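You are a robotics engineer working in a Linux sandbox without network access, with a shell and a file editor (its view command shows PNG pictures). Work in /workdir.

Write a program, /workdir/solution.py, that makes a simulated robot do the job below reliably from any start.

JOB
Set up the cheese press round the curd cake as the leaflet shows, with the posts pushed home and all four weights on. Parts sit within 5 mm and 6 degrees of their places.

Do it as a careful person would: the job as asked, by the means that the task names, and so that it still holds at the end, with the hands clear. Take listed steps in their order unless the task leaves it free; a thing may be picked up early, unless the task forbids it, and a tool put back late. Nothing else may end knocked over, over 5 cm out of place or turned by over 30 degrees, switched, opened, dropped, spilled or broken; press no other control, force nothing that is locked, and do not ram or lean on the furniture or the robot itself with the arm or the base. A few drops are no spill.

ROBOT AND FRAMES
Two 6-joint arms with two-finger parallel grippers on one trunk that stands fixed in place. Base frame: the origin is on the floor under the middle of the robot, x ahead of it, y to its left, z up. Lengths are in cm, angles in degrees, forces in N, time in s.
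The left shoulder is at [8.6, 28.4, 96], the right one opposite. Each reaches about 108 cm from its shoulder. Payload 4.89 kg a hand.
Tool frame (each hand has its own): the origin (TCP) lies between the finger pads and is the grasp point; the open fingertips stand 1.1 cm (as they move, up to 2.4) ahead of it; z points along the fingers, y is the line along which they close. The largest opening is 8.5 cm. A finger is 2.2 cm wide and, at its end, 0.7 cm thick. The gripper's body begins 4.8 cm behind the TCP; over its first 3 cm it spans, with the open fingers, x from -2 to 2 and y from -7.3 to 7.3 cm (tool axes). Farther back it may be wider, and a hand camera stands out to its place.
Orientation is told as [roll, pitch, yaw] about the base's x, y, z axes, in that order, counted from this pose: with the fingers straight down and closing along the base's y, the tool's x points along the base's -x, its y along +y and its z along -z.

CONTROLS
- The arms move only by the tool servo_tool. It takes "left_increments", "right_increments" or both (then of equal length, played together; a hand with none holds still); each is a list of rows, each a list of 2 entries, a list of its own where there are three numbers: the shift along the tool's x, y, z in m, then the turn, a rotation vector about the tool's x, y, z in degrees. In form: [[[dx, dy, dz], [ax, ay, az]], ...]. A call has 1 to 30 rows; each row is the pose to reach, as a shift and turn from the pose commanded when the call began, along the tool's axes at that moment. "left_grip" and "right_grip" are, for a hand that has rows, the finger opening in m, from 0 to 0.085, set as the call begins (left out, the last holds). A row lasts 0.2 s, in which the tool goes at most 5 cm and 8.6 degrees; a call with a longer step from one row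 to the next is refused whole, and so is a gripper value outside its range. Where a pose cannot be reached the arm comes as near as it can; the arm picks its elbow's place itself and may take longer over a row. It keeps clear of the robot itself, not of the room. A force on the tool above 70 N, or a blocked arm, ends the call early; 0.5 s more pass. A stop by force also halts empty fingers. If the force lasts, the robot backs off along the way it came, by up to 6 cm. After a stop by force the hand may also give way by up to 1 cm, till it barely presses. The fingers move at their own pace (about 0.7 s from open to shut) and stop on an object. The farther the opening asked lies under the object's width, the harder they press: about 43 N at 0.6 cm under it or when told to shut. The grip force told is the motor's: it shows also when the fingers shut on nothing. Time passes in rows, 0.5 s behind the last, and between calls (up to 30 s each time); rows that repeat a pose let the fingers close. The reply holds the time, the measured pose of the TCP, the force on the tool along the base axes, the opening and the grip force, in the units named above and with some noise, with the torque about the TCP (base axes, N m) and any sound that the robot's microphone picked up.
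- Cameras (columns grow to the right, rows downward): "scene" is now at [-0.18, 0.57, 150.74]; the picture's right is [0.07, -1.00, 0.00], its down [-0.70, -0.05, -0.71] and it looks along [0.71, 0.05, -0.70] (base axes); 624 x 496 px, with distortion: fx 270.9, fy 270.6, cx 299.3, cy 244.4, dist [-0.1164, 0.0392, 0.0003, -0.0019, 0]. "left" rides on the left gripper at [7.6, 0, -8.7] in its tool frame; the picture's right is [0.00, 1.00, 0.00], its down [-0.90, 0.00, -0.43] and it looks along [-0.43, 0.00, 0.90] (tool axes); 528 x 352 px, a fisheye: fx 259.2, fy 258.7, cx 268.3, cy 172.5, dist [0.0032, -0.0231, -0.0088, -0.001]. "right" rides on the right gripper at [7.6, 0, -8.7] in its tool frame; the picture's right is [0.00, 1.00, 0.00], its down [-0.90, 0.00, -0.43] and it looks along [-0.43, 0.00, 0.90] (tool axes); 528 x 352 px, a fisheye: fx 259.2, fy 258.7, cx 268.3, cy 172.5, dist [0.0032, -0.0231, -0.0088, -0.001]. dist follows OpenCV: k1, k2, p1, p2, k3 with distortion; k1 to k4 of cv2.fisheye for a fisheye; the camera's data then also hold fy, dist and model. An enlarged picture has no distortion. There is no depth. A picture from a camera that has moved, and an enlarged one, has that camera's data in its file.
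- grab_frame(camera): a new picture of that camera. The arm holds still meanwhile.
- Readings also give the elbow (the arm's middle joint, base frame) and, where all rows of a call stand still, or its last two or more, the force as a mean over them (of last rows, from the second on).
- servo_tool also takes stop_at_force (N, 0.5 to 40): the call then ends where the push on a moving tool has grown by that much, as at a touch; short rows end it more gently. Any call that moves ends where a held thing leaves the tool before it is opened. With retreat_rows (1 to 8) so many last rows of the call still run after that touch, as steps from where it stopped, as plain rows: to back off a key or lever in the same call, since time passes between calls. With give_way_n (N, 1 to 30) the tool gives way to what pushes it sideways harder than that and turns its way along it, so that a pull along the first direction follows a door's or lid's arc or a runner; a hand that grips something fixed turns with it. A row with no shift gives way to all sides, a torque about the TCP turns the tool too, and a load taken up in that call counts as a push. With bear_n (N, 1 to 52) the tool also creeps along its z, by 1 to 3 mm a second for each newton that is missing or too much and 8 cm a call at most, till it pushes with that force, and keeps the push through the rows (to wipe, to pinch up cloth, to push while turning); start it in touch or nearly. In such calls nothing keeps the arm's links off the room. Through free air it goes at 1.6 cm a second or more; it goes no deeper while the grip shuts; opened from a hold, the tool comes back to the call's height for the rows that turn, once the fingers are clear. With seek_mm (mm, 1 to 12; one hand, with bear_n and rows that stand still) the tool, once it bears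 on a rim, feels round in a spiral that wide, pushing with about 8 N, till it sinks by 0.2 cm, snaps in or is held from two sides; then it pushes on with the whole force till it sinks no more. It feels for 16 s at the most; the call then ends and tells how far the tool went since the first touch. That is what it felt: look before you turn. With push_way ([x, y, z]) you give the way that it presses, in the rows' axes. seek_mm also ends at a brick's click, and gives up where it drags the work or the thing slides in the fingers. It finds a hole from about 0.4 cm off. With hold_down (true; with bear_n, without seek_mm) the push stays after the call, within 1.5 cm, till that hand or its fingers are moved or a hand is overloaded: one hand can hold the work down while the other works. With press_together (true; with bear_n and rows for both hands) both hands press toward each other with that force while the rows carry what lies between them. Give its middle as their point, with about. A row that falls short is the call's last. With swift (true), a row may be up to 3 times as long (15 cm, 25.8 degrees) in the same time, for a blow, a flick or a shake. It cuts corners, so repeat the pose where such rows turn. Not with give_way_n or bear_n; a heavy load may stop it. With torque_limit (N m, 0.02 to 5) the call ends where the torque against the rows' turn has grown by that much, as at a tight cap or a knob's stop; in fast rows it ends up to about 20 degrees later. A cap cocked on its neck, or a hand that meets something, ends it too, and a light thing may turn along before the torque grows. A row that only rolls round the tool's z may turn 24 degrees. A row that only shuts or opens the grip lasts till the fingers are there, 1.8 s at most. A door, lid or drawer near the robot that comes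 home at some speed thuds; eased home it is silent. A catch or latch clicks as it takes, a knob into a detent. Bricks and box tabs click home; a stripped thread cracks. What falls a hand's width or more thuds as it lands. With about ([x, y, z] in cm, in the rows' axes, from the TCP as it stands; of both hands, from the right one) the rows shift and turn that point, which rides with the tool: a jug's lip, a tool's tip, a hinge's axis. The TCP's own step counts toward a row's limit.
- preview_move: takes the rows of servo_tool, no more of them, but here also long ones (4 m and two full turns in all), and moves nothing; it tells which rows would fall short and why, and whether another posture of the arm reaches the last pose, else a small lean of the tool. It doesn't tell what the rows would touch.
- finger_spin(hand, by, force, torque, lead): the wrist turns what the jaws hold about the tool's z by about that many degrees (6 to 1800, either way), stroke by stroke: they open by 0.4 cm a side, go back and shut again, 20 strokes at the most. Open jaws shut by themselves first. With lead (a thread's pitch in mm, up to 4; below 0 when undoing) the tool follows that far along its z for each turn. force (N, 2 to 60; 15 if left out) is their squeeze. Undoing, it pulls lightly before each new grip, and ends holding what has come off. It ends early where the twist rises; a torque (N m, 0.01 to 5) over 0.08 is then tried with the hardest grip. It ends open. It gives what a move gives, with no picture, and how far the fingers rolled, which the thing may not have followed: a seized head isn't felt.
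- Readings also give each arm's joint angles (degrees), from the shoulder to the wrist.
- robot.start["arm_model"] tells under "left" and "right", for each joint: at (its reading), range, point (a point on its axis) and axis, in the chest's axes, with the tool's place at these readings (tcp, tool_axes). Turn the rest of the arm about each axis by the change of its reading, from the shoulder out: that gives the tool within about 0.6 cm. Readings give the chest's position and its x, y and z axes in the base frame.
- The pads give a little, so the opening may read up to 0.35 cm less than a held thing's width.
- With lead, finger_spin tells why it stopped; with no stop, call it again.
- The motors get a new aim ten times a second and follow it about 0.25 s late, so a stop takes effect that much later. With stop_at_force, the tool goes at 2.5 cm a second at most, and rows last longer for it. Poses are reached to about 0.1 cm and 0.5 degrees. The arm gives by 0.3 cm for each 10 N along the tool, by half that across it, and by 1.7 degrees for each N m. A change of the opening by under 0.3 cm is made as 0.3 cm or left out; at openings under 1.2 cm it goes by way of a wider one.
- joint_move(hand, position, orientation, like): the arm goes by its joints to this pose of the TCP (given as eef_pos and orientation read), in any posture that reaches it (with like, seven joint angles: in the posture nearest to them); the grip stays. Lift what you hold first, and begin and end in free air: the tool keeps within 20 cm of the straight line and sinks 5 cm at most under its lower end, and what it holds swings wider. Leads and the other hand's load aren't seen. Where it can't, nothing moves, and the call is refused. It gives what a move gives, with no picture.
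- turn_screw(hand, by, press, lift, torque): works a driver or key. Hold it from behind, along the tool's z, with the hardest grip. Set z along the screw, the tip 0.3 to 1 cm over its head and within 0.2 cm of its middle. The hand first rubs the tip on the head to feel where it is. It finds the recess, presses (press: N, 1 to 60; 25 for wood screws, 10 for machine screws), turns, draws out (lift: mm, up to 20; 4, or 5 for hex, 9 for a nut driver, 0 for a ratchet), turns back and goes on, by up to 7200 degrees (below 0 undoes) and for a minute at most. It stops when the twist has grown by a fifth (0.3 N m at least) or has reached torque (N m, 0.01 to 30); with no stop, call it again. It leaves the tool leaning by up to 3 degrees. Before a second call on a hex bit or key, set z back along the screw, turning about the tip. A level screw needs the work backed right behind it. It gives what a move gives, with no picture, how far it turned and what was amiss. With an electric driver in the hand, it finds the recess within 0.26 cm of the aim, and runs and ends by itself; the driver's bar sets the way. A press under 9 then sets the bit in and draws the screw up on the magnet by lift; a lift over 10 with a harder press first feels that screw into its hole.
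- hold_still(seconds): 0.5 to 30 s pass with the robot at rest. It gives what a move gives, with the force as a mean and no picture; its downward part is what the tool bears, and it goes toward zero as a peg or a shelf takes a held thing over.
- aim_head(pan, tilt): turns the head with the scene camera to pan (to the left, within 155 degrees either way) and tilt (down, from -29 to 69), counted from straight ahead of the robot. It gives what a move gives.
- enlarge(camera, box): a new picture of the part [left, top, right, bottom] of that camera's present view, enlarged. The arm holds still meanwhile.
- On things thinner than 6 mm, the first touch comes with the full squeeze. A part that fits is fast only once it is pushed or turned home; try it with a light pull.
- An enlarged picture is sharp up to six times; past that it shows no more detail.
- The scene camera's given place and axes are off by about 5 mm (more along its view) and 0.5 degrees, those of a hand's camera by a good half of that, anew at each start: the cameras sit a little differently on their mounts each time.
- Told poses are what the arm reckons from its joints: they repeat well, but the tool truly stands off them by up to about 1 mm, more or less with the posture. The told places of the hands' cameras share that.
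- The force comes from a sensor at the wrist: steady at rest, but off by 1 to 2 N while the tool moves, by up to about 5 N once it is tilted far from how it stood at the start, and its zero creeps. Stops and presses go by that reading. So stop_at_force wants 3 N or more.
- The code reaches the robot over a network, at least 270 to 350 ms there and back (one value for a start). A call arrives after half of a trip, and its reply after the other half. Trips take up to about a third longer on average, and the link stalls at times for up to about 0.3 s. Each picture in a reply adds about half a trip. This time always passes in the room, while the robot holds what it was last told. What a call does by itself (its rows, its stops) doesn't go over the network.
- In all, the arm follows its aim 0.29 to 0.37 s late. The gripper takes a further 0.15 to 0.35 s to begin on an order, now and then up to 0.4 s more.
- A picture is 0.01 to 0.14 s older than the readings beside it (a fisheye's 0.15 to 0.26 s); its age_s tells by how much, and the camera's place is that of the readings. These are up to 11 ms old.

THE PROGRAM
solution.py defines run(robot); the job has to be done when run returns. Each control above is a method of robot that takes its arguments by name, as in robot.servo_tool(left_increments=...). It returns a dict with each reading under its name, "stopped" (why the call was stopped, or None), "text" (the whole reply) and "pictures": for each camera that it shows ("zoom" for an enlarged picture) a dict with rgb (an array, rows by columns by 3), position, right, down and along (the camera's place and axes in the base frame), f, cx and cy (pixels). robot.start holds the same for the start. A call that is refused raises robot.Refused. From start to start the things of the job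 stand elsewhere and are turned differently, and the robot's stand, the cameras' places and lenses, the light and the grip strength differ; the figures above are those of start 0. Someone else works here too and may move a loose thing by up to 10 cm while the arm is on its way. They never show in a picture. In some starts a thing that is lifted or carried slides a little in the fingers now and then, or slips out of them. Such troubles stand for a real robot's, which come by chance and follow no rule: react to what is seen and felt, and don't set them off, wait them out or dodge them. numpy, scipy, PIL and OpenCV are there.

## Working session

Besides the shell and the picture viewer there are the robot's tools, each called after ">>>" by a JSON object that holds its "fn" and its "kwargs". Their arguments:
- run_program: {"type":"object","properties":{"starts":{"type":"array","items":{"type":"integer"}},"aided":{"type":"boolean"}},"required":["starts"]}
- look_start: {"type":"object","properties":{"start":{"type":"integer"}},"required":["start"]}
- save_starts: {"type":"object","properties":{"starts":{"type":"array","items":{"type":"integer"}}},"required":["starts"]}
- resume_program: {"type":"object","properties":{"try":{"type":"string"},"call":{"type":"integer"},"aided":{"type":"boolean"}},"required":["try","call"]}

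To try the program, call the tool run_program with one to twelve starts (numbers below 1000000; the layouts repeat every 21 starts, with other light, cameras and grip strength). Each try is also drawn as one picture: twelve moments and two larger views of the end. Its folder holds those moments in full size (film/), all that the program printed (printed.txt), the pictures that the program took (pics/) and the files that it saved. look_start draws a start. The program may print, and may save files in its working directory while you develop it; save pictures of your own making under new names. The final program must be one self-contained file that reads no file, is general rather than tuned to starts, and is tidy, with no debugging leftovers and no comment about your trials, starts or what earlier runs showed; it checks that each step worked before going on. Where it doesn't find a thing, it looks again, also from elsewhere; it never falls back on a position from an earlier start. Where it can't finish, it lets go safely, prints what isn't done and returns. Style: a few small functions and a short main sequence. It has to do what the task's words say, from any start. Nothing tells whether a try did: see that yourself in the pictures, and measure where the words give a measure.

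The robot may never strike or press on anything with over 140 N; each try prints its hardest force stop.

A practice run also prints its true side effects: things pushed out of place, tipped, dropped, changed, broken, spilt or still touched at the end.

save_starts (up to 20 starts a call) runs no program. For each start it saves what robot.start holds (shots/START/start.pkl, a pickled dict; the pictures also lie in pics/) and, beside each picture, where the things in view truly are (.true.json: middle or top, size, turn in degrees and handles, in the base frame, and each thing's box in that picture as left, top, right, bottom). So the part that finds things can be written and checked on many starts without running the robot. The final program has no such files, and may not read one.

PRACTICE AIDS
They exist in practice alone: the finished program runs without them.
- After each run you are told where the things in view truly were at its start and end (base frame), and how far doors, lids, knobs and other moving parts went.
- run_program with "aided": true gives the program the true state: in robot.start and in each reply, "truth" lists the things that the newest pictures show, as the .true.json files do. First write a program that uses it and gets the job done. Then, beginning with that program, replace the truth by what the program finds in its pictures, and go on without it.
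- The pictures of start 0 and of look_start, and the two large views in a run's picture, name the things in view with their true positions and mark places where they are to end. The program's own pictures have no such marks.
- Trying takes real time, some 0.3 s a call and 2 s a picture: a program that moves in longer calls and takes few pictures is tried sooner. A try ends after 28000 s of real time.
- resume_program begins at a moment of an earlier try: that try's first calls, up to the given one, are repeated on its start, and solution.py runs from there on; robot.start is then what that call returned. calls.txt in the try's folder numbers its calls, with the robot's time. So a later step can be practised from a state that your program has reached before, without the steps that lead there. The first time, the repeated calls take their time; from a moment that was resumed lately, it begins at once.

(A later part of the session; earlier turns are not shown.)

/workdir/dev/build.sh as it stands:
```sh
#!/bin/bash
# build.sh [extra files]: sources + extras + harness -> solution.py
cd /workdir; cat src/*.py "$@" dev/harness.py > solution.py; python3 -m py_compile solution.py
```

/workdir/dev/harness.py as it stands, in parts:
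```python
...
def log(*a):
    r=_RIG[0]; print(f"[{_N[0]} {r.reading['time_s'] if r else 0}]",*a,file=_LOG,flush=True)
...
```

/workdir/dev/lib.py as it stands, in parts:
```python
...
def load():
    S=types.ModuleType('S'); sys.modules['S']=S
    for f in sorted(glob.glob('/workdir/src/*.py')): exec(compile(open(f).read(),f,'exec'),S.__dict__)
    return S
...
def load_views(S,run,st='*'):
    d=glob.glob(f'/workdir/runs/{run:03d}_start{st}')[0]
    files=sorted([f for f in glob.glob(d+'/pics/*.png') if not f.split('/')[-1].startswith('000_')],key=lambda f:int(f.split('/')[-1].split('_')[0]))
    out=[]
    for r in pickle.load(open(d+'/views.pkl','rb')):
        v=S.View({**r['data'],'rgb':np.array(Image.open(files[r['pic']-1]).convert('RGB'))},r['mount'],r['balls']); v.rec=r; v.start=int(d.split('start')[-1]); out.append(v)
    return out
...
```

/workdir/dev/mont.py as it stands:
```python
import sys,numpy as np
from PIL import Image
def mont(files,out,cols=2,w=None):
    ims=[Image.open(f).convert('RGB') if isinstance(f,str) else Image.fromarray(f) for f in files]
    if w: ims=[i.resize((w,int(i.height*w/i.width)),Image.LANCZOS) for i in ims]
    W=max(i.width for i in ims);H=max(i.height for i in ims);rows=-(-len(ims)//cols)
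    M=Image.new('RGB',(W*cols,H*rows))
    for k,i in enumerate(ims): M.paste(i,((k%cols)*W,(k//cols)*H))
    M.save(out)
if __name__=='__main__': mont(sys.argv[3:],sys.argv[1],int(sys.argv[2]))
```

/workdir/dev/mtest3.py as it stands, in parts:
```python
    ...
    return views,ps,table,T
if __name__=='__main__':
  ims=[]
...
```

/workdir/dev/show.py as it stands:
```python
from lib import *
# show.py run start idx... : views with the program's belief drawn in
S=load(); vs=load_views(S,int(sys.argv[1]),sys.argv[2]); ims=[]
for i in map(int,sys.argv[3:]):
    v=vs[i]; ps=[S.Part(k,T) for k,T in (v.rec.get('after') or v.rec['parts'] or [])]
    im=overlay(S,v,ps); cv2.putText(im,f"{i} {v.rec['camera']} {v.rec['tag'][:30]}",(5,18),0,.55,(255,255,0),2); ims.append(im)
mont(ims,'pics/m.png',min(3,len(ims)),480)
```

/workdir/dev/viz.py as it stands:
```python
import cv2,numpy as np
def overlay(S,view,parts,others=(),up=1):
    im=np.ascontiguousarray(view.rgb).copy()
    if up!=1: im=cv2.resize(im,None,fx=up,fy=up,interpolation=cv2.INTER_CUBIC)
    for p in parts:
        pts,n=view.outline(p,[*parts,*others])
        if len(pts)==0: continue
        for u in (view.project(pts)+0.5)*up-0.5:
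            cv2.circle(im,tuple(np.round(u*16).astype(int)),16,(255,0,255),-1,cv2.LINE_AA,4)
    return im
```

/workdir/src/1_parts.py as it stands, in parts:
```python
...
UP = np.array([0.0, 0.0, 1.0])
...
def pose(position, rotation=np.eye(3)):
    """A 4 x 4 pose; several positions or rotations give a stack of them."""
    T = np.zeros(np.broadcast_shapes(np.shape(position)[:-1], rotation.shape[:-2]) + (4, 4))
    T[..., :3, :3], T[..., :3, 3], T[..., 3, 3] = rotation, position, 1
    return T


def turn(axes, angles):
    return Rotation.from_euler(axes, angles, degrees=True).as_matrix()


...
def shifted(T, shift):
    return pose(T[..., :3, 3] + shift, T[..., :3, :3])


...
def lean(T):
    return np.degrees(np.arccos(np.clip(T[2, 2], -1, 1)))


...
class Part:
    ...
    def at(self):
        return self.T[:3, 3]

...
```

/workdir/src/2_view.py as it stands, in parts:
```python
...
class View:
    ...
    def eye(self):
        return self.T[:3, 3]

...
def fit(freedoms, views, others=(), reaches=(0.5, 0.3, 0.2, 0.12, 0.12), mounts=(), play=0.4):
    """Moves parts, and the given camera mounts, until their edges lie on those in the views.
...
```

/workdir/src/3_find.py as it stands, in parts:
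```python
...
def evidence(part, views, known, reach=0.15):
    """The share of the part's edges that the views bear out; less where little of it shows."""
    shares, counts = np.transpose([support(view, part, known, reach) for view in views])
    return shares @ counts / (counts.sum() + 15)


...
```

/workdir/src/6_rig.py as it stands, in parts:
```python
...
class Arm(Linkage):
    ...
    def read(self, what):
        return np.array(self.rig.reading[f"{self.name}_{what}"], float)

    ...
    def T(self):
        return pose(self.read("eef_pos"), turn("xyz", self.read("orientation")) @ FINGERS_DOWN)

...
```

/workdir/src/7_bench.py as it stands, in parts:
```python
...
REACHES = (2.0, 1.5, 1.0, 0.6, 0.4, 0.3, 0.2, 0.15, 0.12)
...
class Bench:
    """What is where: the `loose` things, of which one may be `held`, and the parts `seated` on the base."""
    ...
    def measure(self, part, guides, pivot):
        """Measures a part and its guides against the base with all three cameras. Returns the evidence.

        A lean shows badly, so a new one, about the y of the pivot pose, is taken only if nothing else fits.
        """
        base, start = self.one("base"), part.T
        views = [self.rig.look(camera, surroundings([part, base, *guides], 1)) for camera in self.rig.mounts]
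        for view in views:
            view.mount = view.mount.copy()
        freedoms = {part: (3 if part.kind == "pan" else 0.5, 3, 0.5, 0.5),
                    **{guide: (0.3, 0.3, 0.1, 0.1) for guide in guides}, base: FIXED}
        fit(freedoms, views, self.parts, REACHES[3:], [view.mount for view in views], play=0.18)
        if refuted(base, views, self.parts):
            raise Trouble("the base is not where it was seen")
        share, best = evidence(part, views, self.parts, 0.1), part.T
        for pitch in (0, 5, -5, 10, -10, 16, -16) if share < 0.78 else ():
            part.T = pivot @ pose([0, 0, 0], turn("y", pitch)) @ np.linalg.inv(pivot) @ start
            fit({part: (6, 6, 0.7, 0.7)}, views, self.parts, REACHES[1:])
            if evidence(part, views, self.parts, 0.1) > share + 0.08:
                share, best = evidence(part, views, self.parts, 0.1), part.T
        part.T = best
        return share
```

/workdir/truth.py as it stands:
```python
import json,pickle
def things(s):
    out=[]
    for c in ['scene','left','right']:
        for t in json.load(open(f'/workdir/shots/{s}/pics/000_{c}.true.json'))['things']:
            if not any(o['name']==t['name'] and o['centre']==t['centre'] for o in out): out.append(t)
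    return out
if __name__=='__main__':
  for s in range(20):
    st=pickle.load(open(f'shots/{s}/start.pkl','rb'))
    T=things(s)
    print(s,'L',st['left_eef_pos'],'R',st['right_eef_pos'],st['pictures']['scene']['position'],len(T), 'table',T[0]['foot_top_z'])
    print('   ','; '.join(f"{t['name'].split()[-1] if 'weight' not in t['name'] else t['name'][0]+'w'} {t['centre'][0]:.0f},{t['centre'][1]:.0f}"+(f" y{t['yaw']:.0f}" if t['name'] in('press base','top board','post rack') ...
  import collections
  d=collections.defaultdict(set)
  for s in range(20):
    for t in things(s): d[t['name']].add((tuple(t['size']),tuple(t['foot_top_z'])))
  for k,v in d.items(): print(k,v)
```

```bash
cd /workdir && cat > dev/slides.py <<'EOF'
import re,sys
for d in sys.argv[1:]:
    out=[]; first=False; sq=''; cur=[]
    for l in open(d+'/log.txt'):
        if '] PUT' in l: first=True
        m=re.search(r'squeeze ([\d.]+) ([\d.]+)',l)
        if m: sq=f'{m[1]}/{m[2]}'
        m=re.search(r'\] press ([a-z ]+) \[([^\]]*)\] lean \[([^\]]*)\]',l)
        if m and first:
            first=False; v=[float(x) for x in m[2].split()]; n=sum(x*x for x in v)**.5
            if m[1]=='curd': cur.append(f'{sq}:{v[2]:.2f}')
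            elif n>0.6: out.append(f'{m[1]}{n:.1f}')
        if 'TROUBLE' in l and 'left the' in l: out.append('OUT')
    s=int(d.split('start')[1]); print(d[5:],'L%d'%(s%21),*cur,'|',*out)
EOF
python3 dev/slides.py runs/03[45]_* runs/04[12]_* runs/05[01]_* runs/06[26]_*
```

```text
034_start12 L12 |
034_start13 L13 4.95/2.2:-0.01 |
034_start16 L16 5.02/2.12:-0.06 |
034_start18 L18 4.99/2.55:-0.54 5.04/2.0:0.16 | pan0.6 block0.7 block0.8
034_start23 L2 5.04/2.25:-0.04 |
034_start40 L19 4.9/2.5:-0.09 |
035_start12 L12 4.96/2.55:-0.06 |
035_start18 L18 4.96/2.22:-0.08 |
035_start24 L3 4.93/2.68:-0.20 | OUT
035_start26 L5 4.99/3.03:-0.11 |
035_start27 L6 4.85/2.52:-0.13 |
035_start28 L7 5.0/2.2:-0.13 |
041_start21 L0 4.95/2.75:-0.05 |
041_start22 L1 5.02/2.15:-0.19 |
041_start25 L4 4.97/2.55:-0.19 |
041_start29 L8 4.79/3.95:-0.07 |
041_start30 L9 4.72/3.65:-0.23 |
041_start31 L10 4.96/2.48:0.16 | follower0.8 OUT
042_start32 L11 4.88/2.22:-0.11 |
042_start33 L12 5.0/2.28:-0.10 |
042_start34 L13 4.75/2.55:-0.02 |
042_start35 L14 4.84/2.85:-0.07 |
042_start36 L15 4.97/2.58:-0.13 |
042_start37 L16 4.91/2.25:-0.08 |
042_start38 L17 4.97/2.05:0.00 |
042_start39 L18 4.99/2.15:-0.04 |
050_start118 L13 4.96/2.12:-0.09 |
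050_start153 L6 4.59/2.2:-0.02 | OUT
050_start161 L14 4.96/2.68:-0.13 | OUT
050_start179 L11 5.04/2.12:-0.14 | OUT OUT OUT OUT
050_start189 L0 4.95/2.5:-0.11 | OUT
050_start243 L12 5.04/1.9:0.02 |
051_start120 L15 4.96/2.5:-0.07 |
051_start126 L0 4.96/2.25:-0.09 | OUT
051_start141 L15 4.75/1.7:-0.19 |
051_start189 L0 4.95/2.53:-1.13 |
051_start206 L17 4.95/2.1:0.01 |
051_start210 L0 5.0/2.35:-1.39 |
062_start42 L0 5.05/2.1:-0.14 |
062_start43 L1 5.04/1.85:-0.37 | post1.1
062_start44 L2 5.04/2.3:-0.16 | OUT OUT OUT
062_start45 L3 4.99/2.12:-0.48 4.99/2.12:-1.52 4.86/2.85:-1.02 |
062_start46 L4 5.04/2.02:-0.01 |
062_start47 L5 5.04/1.93:-0.06 |
062_start48 L6 4.99/1.58:-0.13 | OUT
062_start49 L7 5.0/1.58:-0.11 |
066_start189 L0 5.04/1.95:-0.08 |
066_start24 L3 5.0/2.1:-0.52 5.0/2.1:-1.70 5.0/1.87:-0.05 |
```

```bash
cd /workdir; cat dev/lib.py; ls dev; grep -n -B4 "press curd \[ 0.06 -0.   -0.52" runs/066_start24/log.txt | cut -c1-100;  grep -n -B4 "press curd \[-0.05 -0.02 -0.48" runs/062_start45/log.txt | cut -c1-100
```

```text
import pickle,sys,numpy as np,types,glob,cv2
sys.path.insert(0,'/workdir'); sys.path.insert(0,'/workdir/dev')
from truth import things
from viz import overlay
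from mont import mont
np.set_printoptions(precision=2,suppress=True,linewidth=170)
def load():
    S=types.ModuleType('S'); sys.modules['S']=S
    for f in sorted(glob.glob('/workdir/src/*.py')): exec(compile(open(f).read(),f,'exec'),S.__dict__)
    return S
NM={'press base':'base','whey pan':'pan','curd cake':'curd','cheese mould':'mould','pusher block':'block','top board':'board','press post':'post','post rack':'rack','curd saucer':'saucer'}
def start(s): return pickle.load(open(f'/workdir/shots/{s}/start.pkl','rb'))
def true_parts(S,T):
    ps=[S.Part(NM.get(t['name'],t['name']),S.pose([*t['centre'][:2],t['centre'][2]-t['size'][2]/2 if t['tilt'] else t['foot_top_z'][0]],S.turn('z',t['yaw']))) for t in T]
    posts=[p for p in ps if p.kind=='post']
    if len(posts)==4 and not any(p.kind=='rack' for p in ps):
        ps.append(S.Part('rack',S.pose([*np.mean([p.at[:2] for p in posts],0),74],posts[0].T[:3,:3])))
    return ps
from PIL import Image
def load_views(S,run,st='*'):
    d=glob.glob(f'/workdir/runs/{run:03d}_start{st}')[0]
    files=sorted([f for f in glob.glob(d+'/pics/*.png') if not f.split('/')[-1].startswith('000_')],key=lambda f:int(f.split('/')[-1].split('_')[0]))
    out=[]
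    for r in pickle.load(open(d+'/views.pkl','rb')):
        v=S.View({**r['data'],'rgb':np.array(Image.open(files[r['pic']-1]).convert('RGB'))},r['mount'],r['balls']); v.rec=r; v.start=int(d.split('start')[-1]); out.append(v)
    return out
SURVEYS=[(int(d[5:8]),int(d.split('start')[1])) for d in sorted(glob.glob('runs/015_*')+glob.glob('runs/016_start1[459]')+glob.glob('runs/016_start7')+glob.glob('runs/02[78]_*')+glob.glob('runs/034_*'))]
def survey_views(S,run,st,final=True):
    d=f'/workdir/runs/{run:03d}_start{st}'
    files=sorted([f for f in glob.glob(d+'/pics/*.png') if not f.split('/')[-1].startswith('000_')],key=lambda f:int(f.split('/')[-1].split('_')[0]))
    R=pickle.load(open(d+'/views.pkl','rb')); out=[]
    mounts={c:(next(r['mount'] for r in R[11:] if r['camera']==c) if final else np.zeros(6)) for c in ('left','right','scene')}
    for r in R[:11]:
        v=S.View({**r['data'],'rgb':np.array(Image.open(files[r['pic']-1]).convert('RGB'))},mounts[r['camera']],r['balls']); v.rec=r; out.append(v)
    return out,mounts
armchk.py
btest.py
build.sh
cal.pkl
chk.py
col.py
colours.pkl
crop.py
curdtab.py
dettest.py
dims.py
dims2.py
dims3.py
drop.py
e1.py
e10.py
e11.py
e12.py
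e2.py
e3.py
e4.py
e5.py
e6.py
e7.py
e8.py
e9.py
expo.py
fall.sh
first.py
ftest.py
fviz.py
grips.py
harness.py
lg.sh
lib.py
mkdrop.sh
mont.py
mtest.py
mtest2.py
mtest3.py
ortho.py
plantest.py
ptest.py
resume.py
show.py
slides.py
stest.py
sum.sh
t1.py
t2.py
t3.py
t4.py
t5.py
t6.py
t7.py
viz.py
x0.py
x1.py
x2.py
x3.py
x4.py
x5.py
x6.py
x7.py
106-[101 266.2]    . l 12 [86.25, 8.49, 88.8] [-0.3, 39.5, -168.1] F [1.0, -1.4, -1.9] gap 5.0 1.4  
107-[102 266.2]    look 34 left measure<line_up 185
108-[103 266.2]    look 35 right measure<line_up 1216
109-[104 266.2]    look 36 scene measure<line_up 1604
110:[104 266.2] press curd [ 0.06 -0.   -0.52] lean [ 0.14 -0.08] 0.57 [(0.98, 50), (0.36, 58)] curd
104-[95 253.6]    . l 12 [86.12, 8.42, 88.95] [-0.1, 38.8, -167.9] F [-1.1, 0.8, -1.0] gap 4.99 1.2 
105-[96 253.6]    look 34 left measure<line_up 153
106-[97 253.6]    look 35 right measure<line_up 1230
107-[98 253.6]    look 36 scene measure<line_up 1674
108:[98 253.6] press curd [-0.05 -0.02 -0.48] lean [ 0.27 -0.19] 0.56 [(0.94, 51), (0.38, 58)] curd 
```

```bash
cd /workdir && cat dev/mtest3.py; cat > dev/mtest4.py <<'EOF'
# replays measure() on saved views; args: run start firstview [extra slide down in cm ...]
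from lib import *
S=load()
def replay(run,st,i,extra=0,V=None,show=None):
    V=V or load_views(S,run,st); vs=V[i:i+3]; parts=[S.Part(k,T.copy()) for k,T in vs[0].rec['parts']]
    tools=vs[0].rec['tools']; T,gap=min(tools.values(),key=lambda t:t[1])
    part=min(parts,key=lambda p:np.linalg.norm(p.middle-T[:3,3])+(99 if p.kind not in S.GRIPS else 0))
    if part.kind=='curd':
        y=part.T[:3,:3].T@T[:3,1]; part.squash=S.pose([0,0,0],np.eye(3)-(1-gap/5.6)*np.outer(y,y))
    class R:
        mounts={v.rec['camera']:0 for v in vs}
        def look(self,c,p):
            import copy; return copy.copy([v for v in vs if v.rec['camera']==c][0])
    b=S.Bench(R()); b.loose=parts; a=part.at.copy(); part.T=S.shifted(part.T,extra*S.UP)
    e=b.measure(part,[],T)
    if show: mont([overlay(v,[part],parts) for v in vs],show)
    return part.kind,round(e,2),part.at-a,round(S.lean(part.T),1)
if __name__=='__main__':
    for run,st,i in ((66,24,34),(62,45,34),(62,42,34),(62,43,34),(62,44,34),(62,47,34),(62,49,34),(62,46,34)):
        V=load_views(S,run,st)
        i=next(k for k in range(i-1,99) if V[k].rec['tag']=='measure<line_up')
        print(run,st,*[replay(run,st,i,x,V)[1:3] for x in ((0,) if st in(24,45) else (0,1,1.7,2.3))])
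EOF
python3 dev/mtest4.py
```

```text
from lib import *
import time
S=load()
def case(run,st,n0):
    vs=load_views(S,run,st)
    i=[k for k,v in enumerate(vs) if v.rec['n']>=n0 and v.rec['tag'].startswith('overview')][0]
    views=vs[i:i+5]+[v for v in vs[i+5:i+11] if v.rec['tag'].startswith('tour')]
    ps=[S.Part(k,T) for k,T in vs[i].rec['parts']]; table=[p for p in ps if p.kind=='base'][0].at[2]
    T=[t for v in views for t in (v.rec['truth'] or []) if 'mould' in t['name']]
    return views,ps,table,T
if __name__=='__main__':
  ims=[]
  for run,st,n0 in ((39,5,203),(39,14,200)):
    views,ps,table,T=case(run,st,n0); t=T[0]; print(t, [p.kind for p in ps])
    c=np.array(t['centre'])
    for v in views:
        uv=v.project(c)
        if v.covers(uv) and v.sees(c[None],[])[0]:
            s=int(v.pixels_per_cm(c)*8); x,y=uv.astype(int)
            im=v.rgb[max(y-s,0):y+s,max(x-s,0):x+s]; ims.append(cv2.resize(im,(240,240)))
            image = np.log(cv2.GaussianBlur(v.rgb, (0, 0), 0.8) + 8.0) @ [[1, 0, 1 / 3], [-1, 1, 1 / 3], [0, -1, 1 / 3]]
            spots = S.grid(S.WORK_AREA + [[8, 14], [-10, -14]], 2.0, table)
            image -= np.median(S.sample(image, v.project(spots[v.sees(spots, ())])), axis=0)
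            r=int(v.pixels_per_cm(c)*2.8); p=image[max(y-r,0):y+r,max(x-r,0):x+r].reshape(-1,3)
            print(v.rec['camera'],np.percentile(p,[10,50,90],axis=0).T.round(2).tolist())
  mont(ims,'pics/m.png',6,240)
66 24 (np.float64(0.56), array([ 0.06,  0.02, -0.52]))
62 45 (np.float64(0.62), array([-0.03, -0.01, -0.62]))
62 42 (np.float64(0.73), array([ 0.02,  0.05, -0.14])) (np.float64(0.64), array([ 0.22,  0.35, -0.29])) (np.float64(0.47), array([-0.13,  0.09,  1.51])) (np.float64(0.5), array([0.3 , 0.17, 1.8 ]))
62 43 (np.float64(0.84), array([-0.03, -0.05, -0.37])) (np.float64(0.85), array([ 0.09,  0.08, -0.37])) (np.float64(0.71), array([-0.03, -0.06, -0.28])) (np.float64(0.53), array([-0.41, -0.6 ,  2.31]))
62 44 (np.float64(0.85), array([-0.03,  0.07, -0.15])) (np.float64(0.84), array([-0.05,  0.05, -0.12])) (np.float64(0.82), array([-0.06,  0.18, -0.14])) (np.float64(0.71), array([-0.27, -0.15,  0.  ]))
62 47 (np.float64(0.87), array([ 0.06,  0.08, -0.07])) (np.float64(0.87), array([ 0.05,  0.06, -0.05])) (np.float64(0.87), array([ 0.14,  0.01, -0.06])) (np.float64(0.68), array([0.15, 0.02, 0.1 ]))
62 49 (np.float64(0.92), array([ 0.  , -0.02, -0.1 ])) (np.float64(0.92), array([-0.04, -0.03, -0.1 ])) (np.float64(0.92), array([-0.04,  0.02, -0.1 ])) (np.float64(0.5), array([0.42, 0.11, 2.69]))
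62 46 (np.float64(0.86), array([ 0.13,  0.03, -0.02])) (np.float64(0.87), array([ 0.12,  0.04, -0.02])) (np.float64(0.78), array([-0.39, -0.42, -0.07])) (np.float64(0.59), array([0.47, 0.18, 3.03]))
```

```bash
cd /workdir && python3 - <<'EOF'
p='src/7_bench.py'
import glob; p=glob.glob('src/7_*.py')[0]; s=open(p).read()
s=s.replace('''        A lean shows badly, so a new one, about the y of the pivot pose, is taken only if nothing else fits.
''','''        Only where little fits is the part sought anew: slid down in the hand, or leaning about the pivot pose's y.
''')
s=s.replace('''        for pitch in (0, 5, -5, 10, -10, 16, -16) if share < 0.78 else ():
            part.T = pivot @ pose([0, 0, 0], turn("y", pitch)) @ np.linalg.inv(pivot) @ start
            fit({part: (6, 6, 0.7, 0.7)}, views, self.parts, REACHES[1:])
''','''        slid = [shifted(start, -drop * UP) for drop in (0.8, 1.6, 2.4) if part is self.held]
        leaning = pivot @ pose([0, 0, 0], turn("y", np.c_[[0, 5, -5, 10, -10, 16, -16]])) @ np.linalg.inv(pivot) @ start
        for k, guess in enumerate([*slid, *leaning] if share < 0.78 else ()):
            part.T = guess
            if k < len(slid):
                fit({part: freedoms[part]}, views, self.parts, REACHES[3:])
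            else:
                fit({part: (6, 6, 0.7, 0.7)}, views, self.parts, REACHES[1:])
''')
open(p,'w').write(s)
EOF
sed -i 's/b.loose=parts; a=/b.loose=parts; b.held=part; a=/' dev/mtest4.py; sed -i 's/\[1:3\] for x/[1:] for x/' dev/mtest4.py; python3 dev/mtest4.py | sed 's/np.float64//g; s/array//g'
```

```text
66 24 ((0.83), ([-0.07, -0.07, -1.57]), (0.1))
62 45 ((0.74), ([ 0.05,  0.12, -1.5 ]), (0.2))
62 42 ((0.73), ([ 0.02,  0.05, -0.14]), (0.2)) ((0.72), ([ 0.04,  0.04, -0.13]), (0.3)) ((0.72), ([ 0.04,  0.02, -0.11]), (0.3)) ((0.72), ([ 0.03,  0.05, -0.13]), (0.3))
62 43 ((0.84), ([-0.03, -0.05, -0.37]), (0.1)) ((0.86), ([ 0.  ,  0.02, -0.38]), (0.2)) ((0.72), ([ 0.02, -0.04, -0.23]), (0.1)) ((0.74), ([-0.01, -0.01, -0.27]), (0.2))
62 44 ((0.85), ([-0.03,  0.07, -0.15]), (0.1)) ((0.84), ([-0.05,  0.05, -0.12]), (0.1)) ((0.79), ([-0.03,  0.08, -0.14]), (0.1)) ((0.8), ([-0.04,  0.07, -0.13]), (0.1))
62 47 ((0.87), ([ 0.06,  0.08, -0.07]), (0.2)) ((0.87), ([ 0.05,  0.06, -0.05]), (0.1)) ((0.82), ([ 0.05,  0.1 , -0.02]), (0.2)) ((0.87), ([ 0.08,  0.08, -0.05]), (0.1))
62 49 ((0.92), ([ 0.  , -0.02, -0.1 ]), (0.3)) ((0.92), ([ 0.02, -0.02, -0.11]), (0.2)) ((0.91), ([ 0.03, -0.02, -0.1 ]), (0.3)) ((0.92), ([ 0.01, -0.02, -0.11]), (0.2))
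62 46 ((0.86), ([ 0.13,  0.03, -0.02]), (0.1)) ((0.86), ([ 0.14,  0.04, -0.02]), (0.0)) ((0.87), ([ 0.14,  0.04, -0.03]), (0.0)) ((0.86), ([ 0.13,  0.03, -0.01]), (0.1))
```

```bash
cd /workdir && f=$(ls src/7_*.py) && cp $f /tmp/7.py && python3 - <<'EOF'
import glob; p=glob.glob('src/7_*.py')[0]; s=open(p).read()
a=s.index("        slid = ["); b=s.index("            if evidence(part, views, self.parts, 0.1) > share + 0.08")
s=s[:a]+'''        guesses = [shifted(start, -drop * UP) for drop in (0.8, 1.6, 2.4) if part is self.held]
        guesses += [pivot @ pose([0, 0, 0], turn("y", pitch)) @ np.linalg.inv(pivot) @ start
                    for pitch in (0, 5, -5, 10, -10, 16, -16)]
        for guess in guesses if share < 0.78 else ():
            part.T = guess
            fit({part: (6, 6, 0.7, 0.7)}, views, self.parts, REACHES[1:])
'''+s[b:]
open(p,'w').write(s)
EOF
python3 dev/mtest4.py | sed 's/np.float64//g; s/array//g'
```

```text
66 24 ((0.81), ([-0.07, -0.15, -1.52]), (0.9))
62 45 ((0.81), ([-0.14, -0.22, -1.39]), (1.6))
62 42 ((0.73), ([ 0.02,  0.05, -0.14]), (0.2)) ((0.72), ([ 0.1 ,  0.13, -0.13]), (1.8)) ((0.66), ([ 0.21,  0.35, -0.32]), (2.4)) ((0.65), ([ 0.23,  0.35, -0.29]), (1.7))
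62 43 ((0.84), ([-0.03, -0.05, -0.37]), (0.1)) ((0.85), ([ 0.07,  0.07, -0.36]), (1.5)) ((0.8), ([ 0.07,  0.09, -0.36]), (1.1)) ((0.8), ([ 0.09,  0.09, -0.37]), (1.6))
62 44 ((0.85), ([-0.03,  0.07, -0.15]), (0.1)) ((0.84), ([-0.05,  0.05, -0.12]), (0.1)) ((0.8), ([-0.08,  0.18, -0.16]), (2.9)) ((0.78), ([-0.05,  0.18, -0.16]), (2.3))
62 47 ((0.87), ([ 0.06,  0.08, -0.07]), (0.2)) ((0.87), ([ 0.05,  0.06, -0.05]), (0.1)) ((0.87), ([ 0.13,  0.02, -0.06]), (1.8)) ((0.87), ([ 0.1 ,  0.04, -0.05]), (0.6))
62 49 ((0.92), ([ 0.  , -0.02, -0.1 ]), (0.3)) ((0.92), ([-0.04, -0.01, -0.1 ]), (0.9)) ((0.92), ([-0.03,  0.  , -0.1 ]), (1.2)) ((0.92), ([-0.03, -0.01, -0.1 ]), (0.7))
62 46 ((0.86), ([ 0.13,  0.03, -0.02]), (0.1)) ((0.86), ([ 0.13,  0.04, -0.03]), (0.2)) ((0.87), ([ 0.13,  0.07, -0.03]), (0.6)) ((0.86), ([ 0.14,  0.02, -0.02]), (0.4))
```

```bash
cd /workdir && python3 - <<'EOF'
import glob; p=glob.glob('src/7_*.py')[0]; s=open(p).read()
a=s.index("        guesses = [shifted(start"); b=s.index("            if evidence(part, views, self.parts, 0.1) > share + 0.08")
s=s[:a]+'''        guesses = [(shifted(start, -drop * UP), freedoms[part], REACHES[3:])
                   for drop in (0.8, 1.6, 2.4) if part is self.held]
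        guesses += [(pivot @ pose([0, 0, 0], turn("y", pitch)) @ np.linalg.inv(pivot) @ start, (6, 6, 0.7, 0.7),
                     REACHES[1:]) for pitch in (0, 5, -5, 10, -10, 16, -16)]
        for guess, freedom, reaches in guesses if share < 0.78 else ():
            part.T = guess
            fit({part: freedom}, views, self.parts, reaches)
'''+s[b:]
open(p,'w').write(s)
EOF
python3 dev/mtest4.py | sed 's/np.float64//g; s/array//g' | head -3; awk 'length>120' src/*.py; dev/show.py 2>/dev/null; python3 dev/show.py 66 24 $(python3 -c "
import pickle; R=pickle.load(open('runs/066_start24/views.pkl','rb')); print(*[i for i,r in enumerate(R) if r['n']>200][:11])") 2>&1 | tail -2; grep -E "sought|TROUBLE" runs/066_start189/log.txt runs/066_start24/log.txt | sed 's/np.float64//g' | cut -c1-200 | tail -30
```

```text
66 24 ((0.83), ([-0.07, -0.07, -1.57]), (0.1))
62 45 ((0.74), ([ 0.05,  0.12, -1.5 ]), (0.2))
62 42 ((0.73), ([ 0.02,  0.05, -0.14]), (0.2)) ((0.72), ([ 0.04,  0.04, -0.13]), (0.3)) ((0.72), ([ 0.04,  0.02, -0.11]), (0.3)) ((0.72), ([ 0.03,  0.05, -0.13]), (0.3))
runs/066_start189/log.txt:[11 14.9] sought {} [('base', [86.2, 6.8, 75.8], 0, 0.94), ('rack', [78.8, 45.5, 76.3], 0, 0.92), ('post', [78.0, 49.6, 84.5], 0, 0.84), ('post', [74.6, 44.8, 84.5], 0, 0.84)
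runs/066_start189/log.txt:[37 118.2] sought {'least': 0.7} [('leaflet', [109.2, 10.0, 87.4], 59, 0.84), ('post', [82.3, 46.8, 84.4], 0, 0.93), ('post', [73.9, 45.4, 84.4], 0, 0.92), ('post', [78.9, 41
runs/066_start189/log.txt:[141 349.5] TROUBLE forced drop mould 0 [104.14  57.13  81.28]
runs/066_start189/log.txt:[143 353.7] TROUBLE dropped
runs/066_start189/log.txt:[195 493.3] sought heights [] MISSING ['mould'] 46
runs/066_start189/log.txt:[195 493.3] TROUBLE the mould was not found
runs/066_start189/log.txt:[230 624.5] sought heights [('mould', [107.7, 65.7, 77.6], 0, 0.69)] MISSING [] 45
runs/066_start189/log.txt:[235 670.8] TROUBLE the mould is not where it was seen
runs/066_start189/log.txt:[275 795.5] sought heights [] MISSING ['mould'] 44
runs/066_start189/log.txt:[275 795.5] TROUBLE the mould was not found
runs/066_start189/log.txt:[310 927.0] sought heights [('mould', [107.5, 65.5, 77.7], 0, 0.68)] MISSING [] 50
runs/066_start189/log.txt:[315 973.4] TROUBLE the mould is not where it was seen
runs/066_start189/log.txt:[355 1097.8] sought heights [] MISSING ['mould'] 50
runs/066_start189/log.txt:[355 1097.8] TROUBLE the mould was not found
runs/066_start189/log.txt:[355 1097.8] TROUBLE the mould could not be put in its place
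runs/066_start24/log.txt:[11 14.7] sought {} [('leaflet', [109.9, -0.9, 86.9], 58, 0.57), ('base', [86.0, 8.7, 74.9], 0, 0.9), ('rack', [76.7, 45.3, 76.0], 0, 0.82), ('post', [73.1, 43.0, 84.2], 0, 0.
runs/066_start24/log.txt:[37 116.0] sought {'least': 0.7} [('leaflet', [110.7, -1.4, 86.9], 59, 0.78), ('post', [81.1, 48.1, 84.3], 0, 0.94), ('post', [75.2, 49.3, 84.3], 0, 0.91), ('post', [79.9, 42.
runs/066_start24/log.txt:[104 266.2] TROUBLE the curd is not seen in the hand
runs/066_start24/log.txt:[198 444.7] TROUBLE forced drop mould 0 [104.    54.24  81.21]
runs/066_start24/log.txt:[200 448.8] TROUBLE dropped
runs/066_start24/log.txt:[252 590.9] sought heights [('mould', [108.2, 62.6, 77.2], 90, 0.88)] MISSING [] 46
runs/066_start24/log.txt:[252 590.9] TROUBLE no way was found to bring the mould
runs/066_start24/log.txt:[259 624.2] TROUBLE no way was found to bring the mould
runs/066_start24/log.txt:[266 653.1] TROUBLE no way was found to bring the mould
runs/066_start24/log.txt:[273 682.0] TROUBLE no way was found to bring the mould
runs/066_start24/log.txt:[280 711.4] TROUBLE no way was found to bring the mould
runs/066_start24/log.txt:[280 711.4] TROUBLE the mould could not be put in its place
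```

View /workdir/runs/066_start24/film.png

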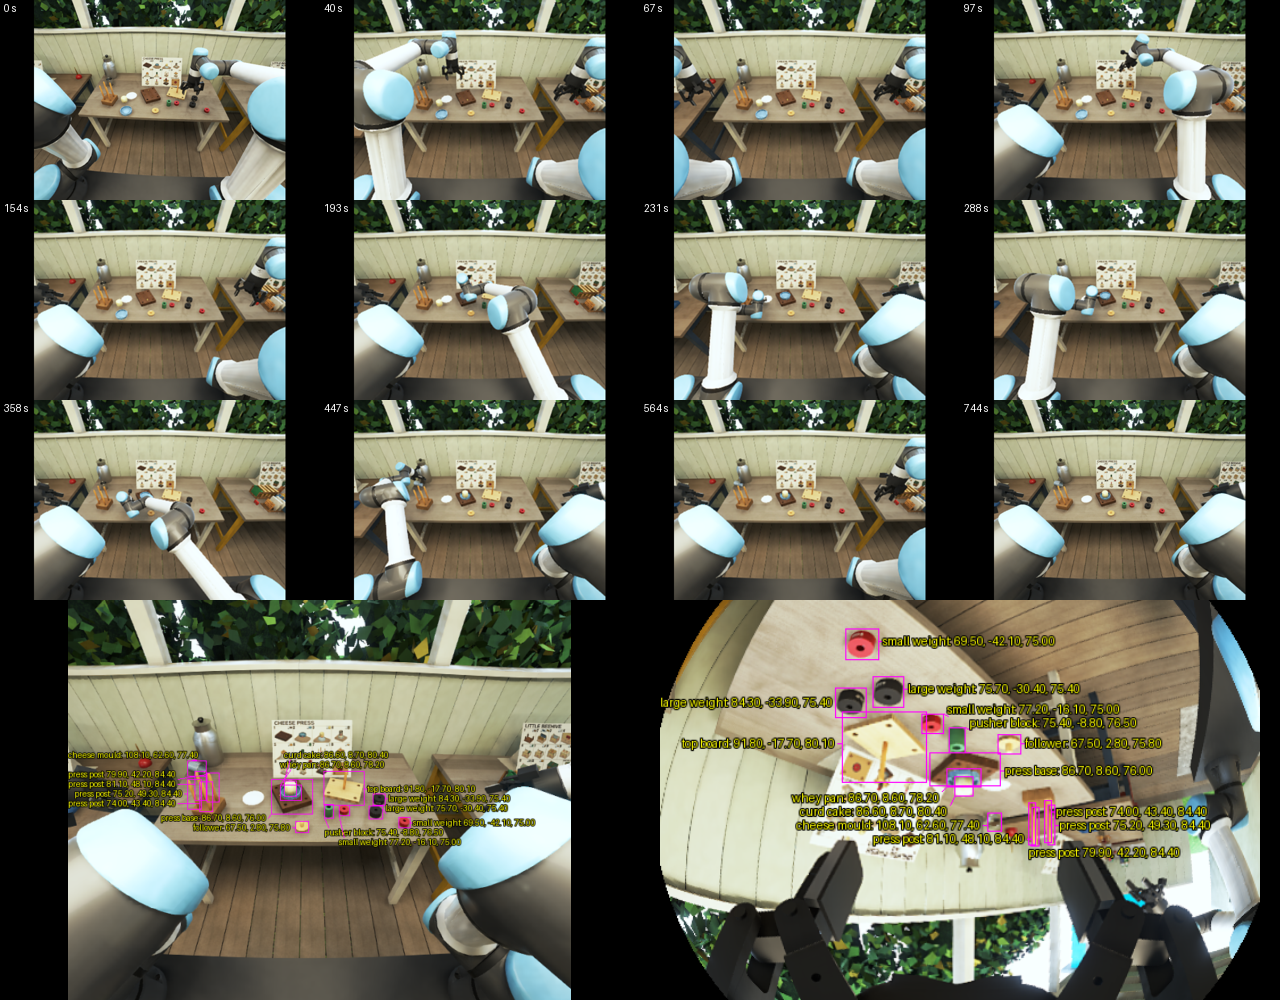

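```bash
cd /workdir && dev/build.sh && cp -r src bak/src_067
```

```text
(no output)
```

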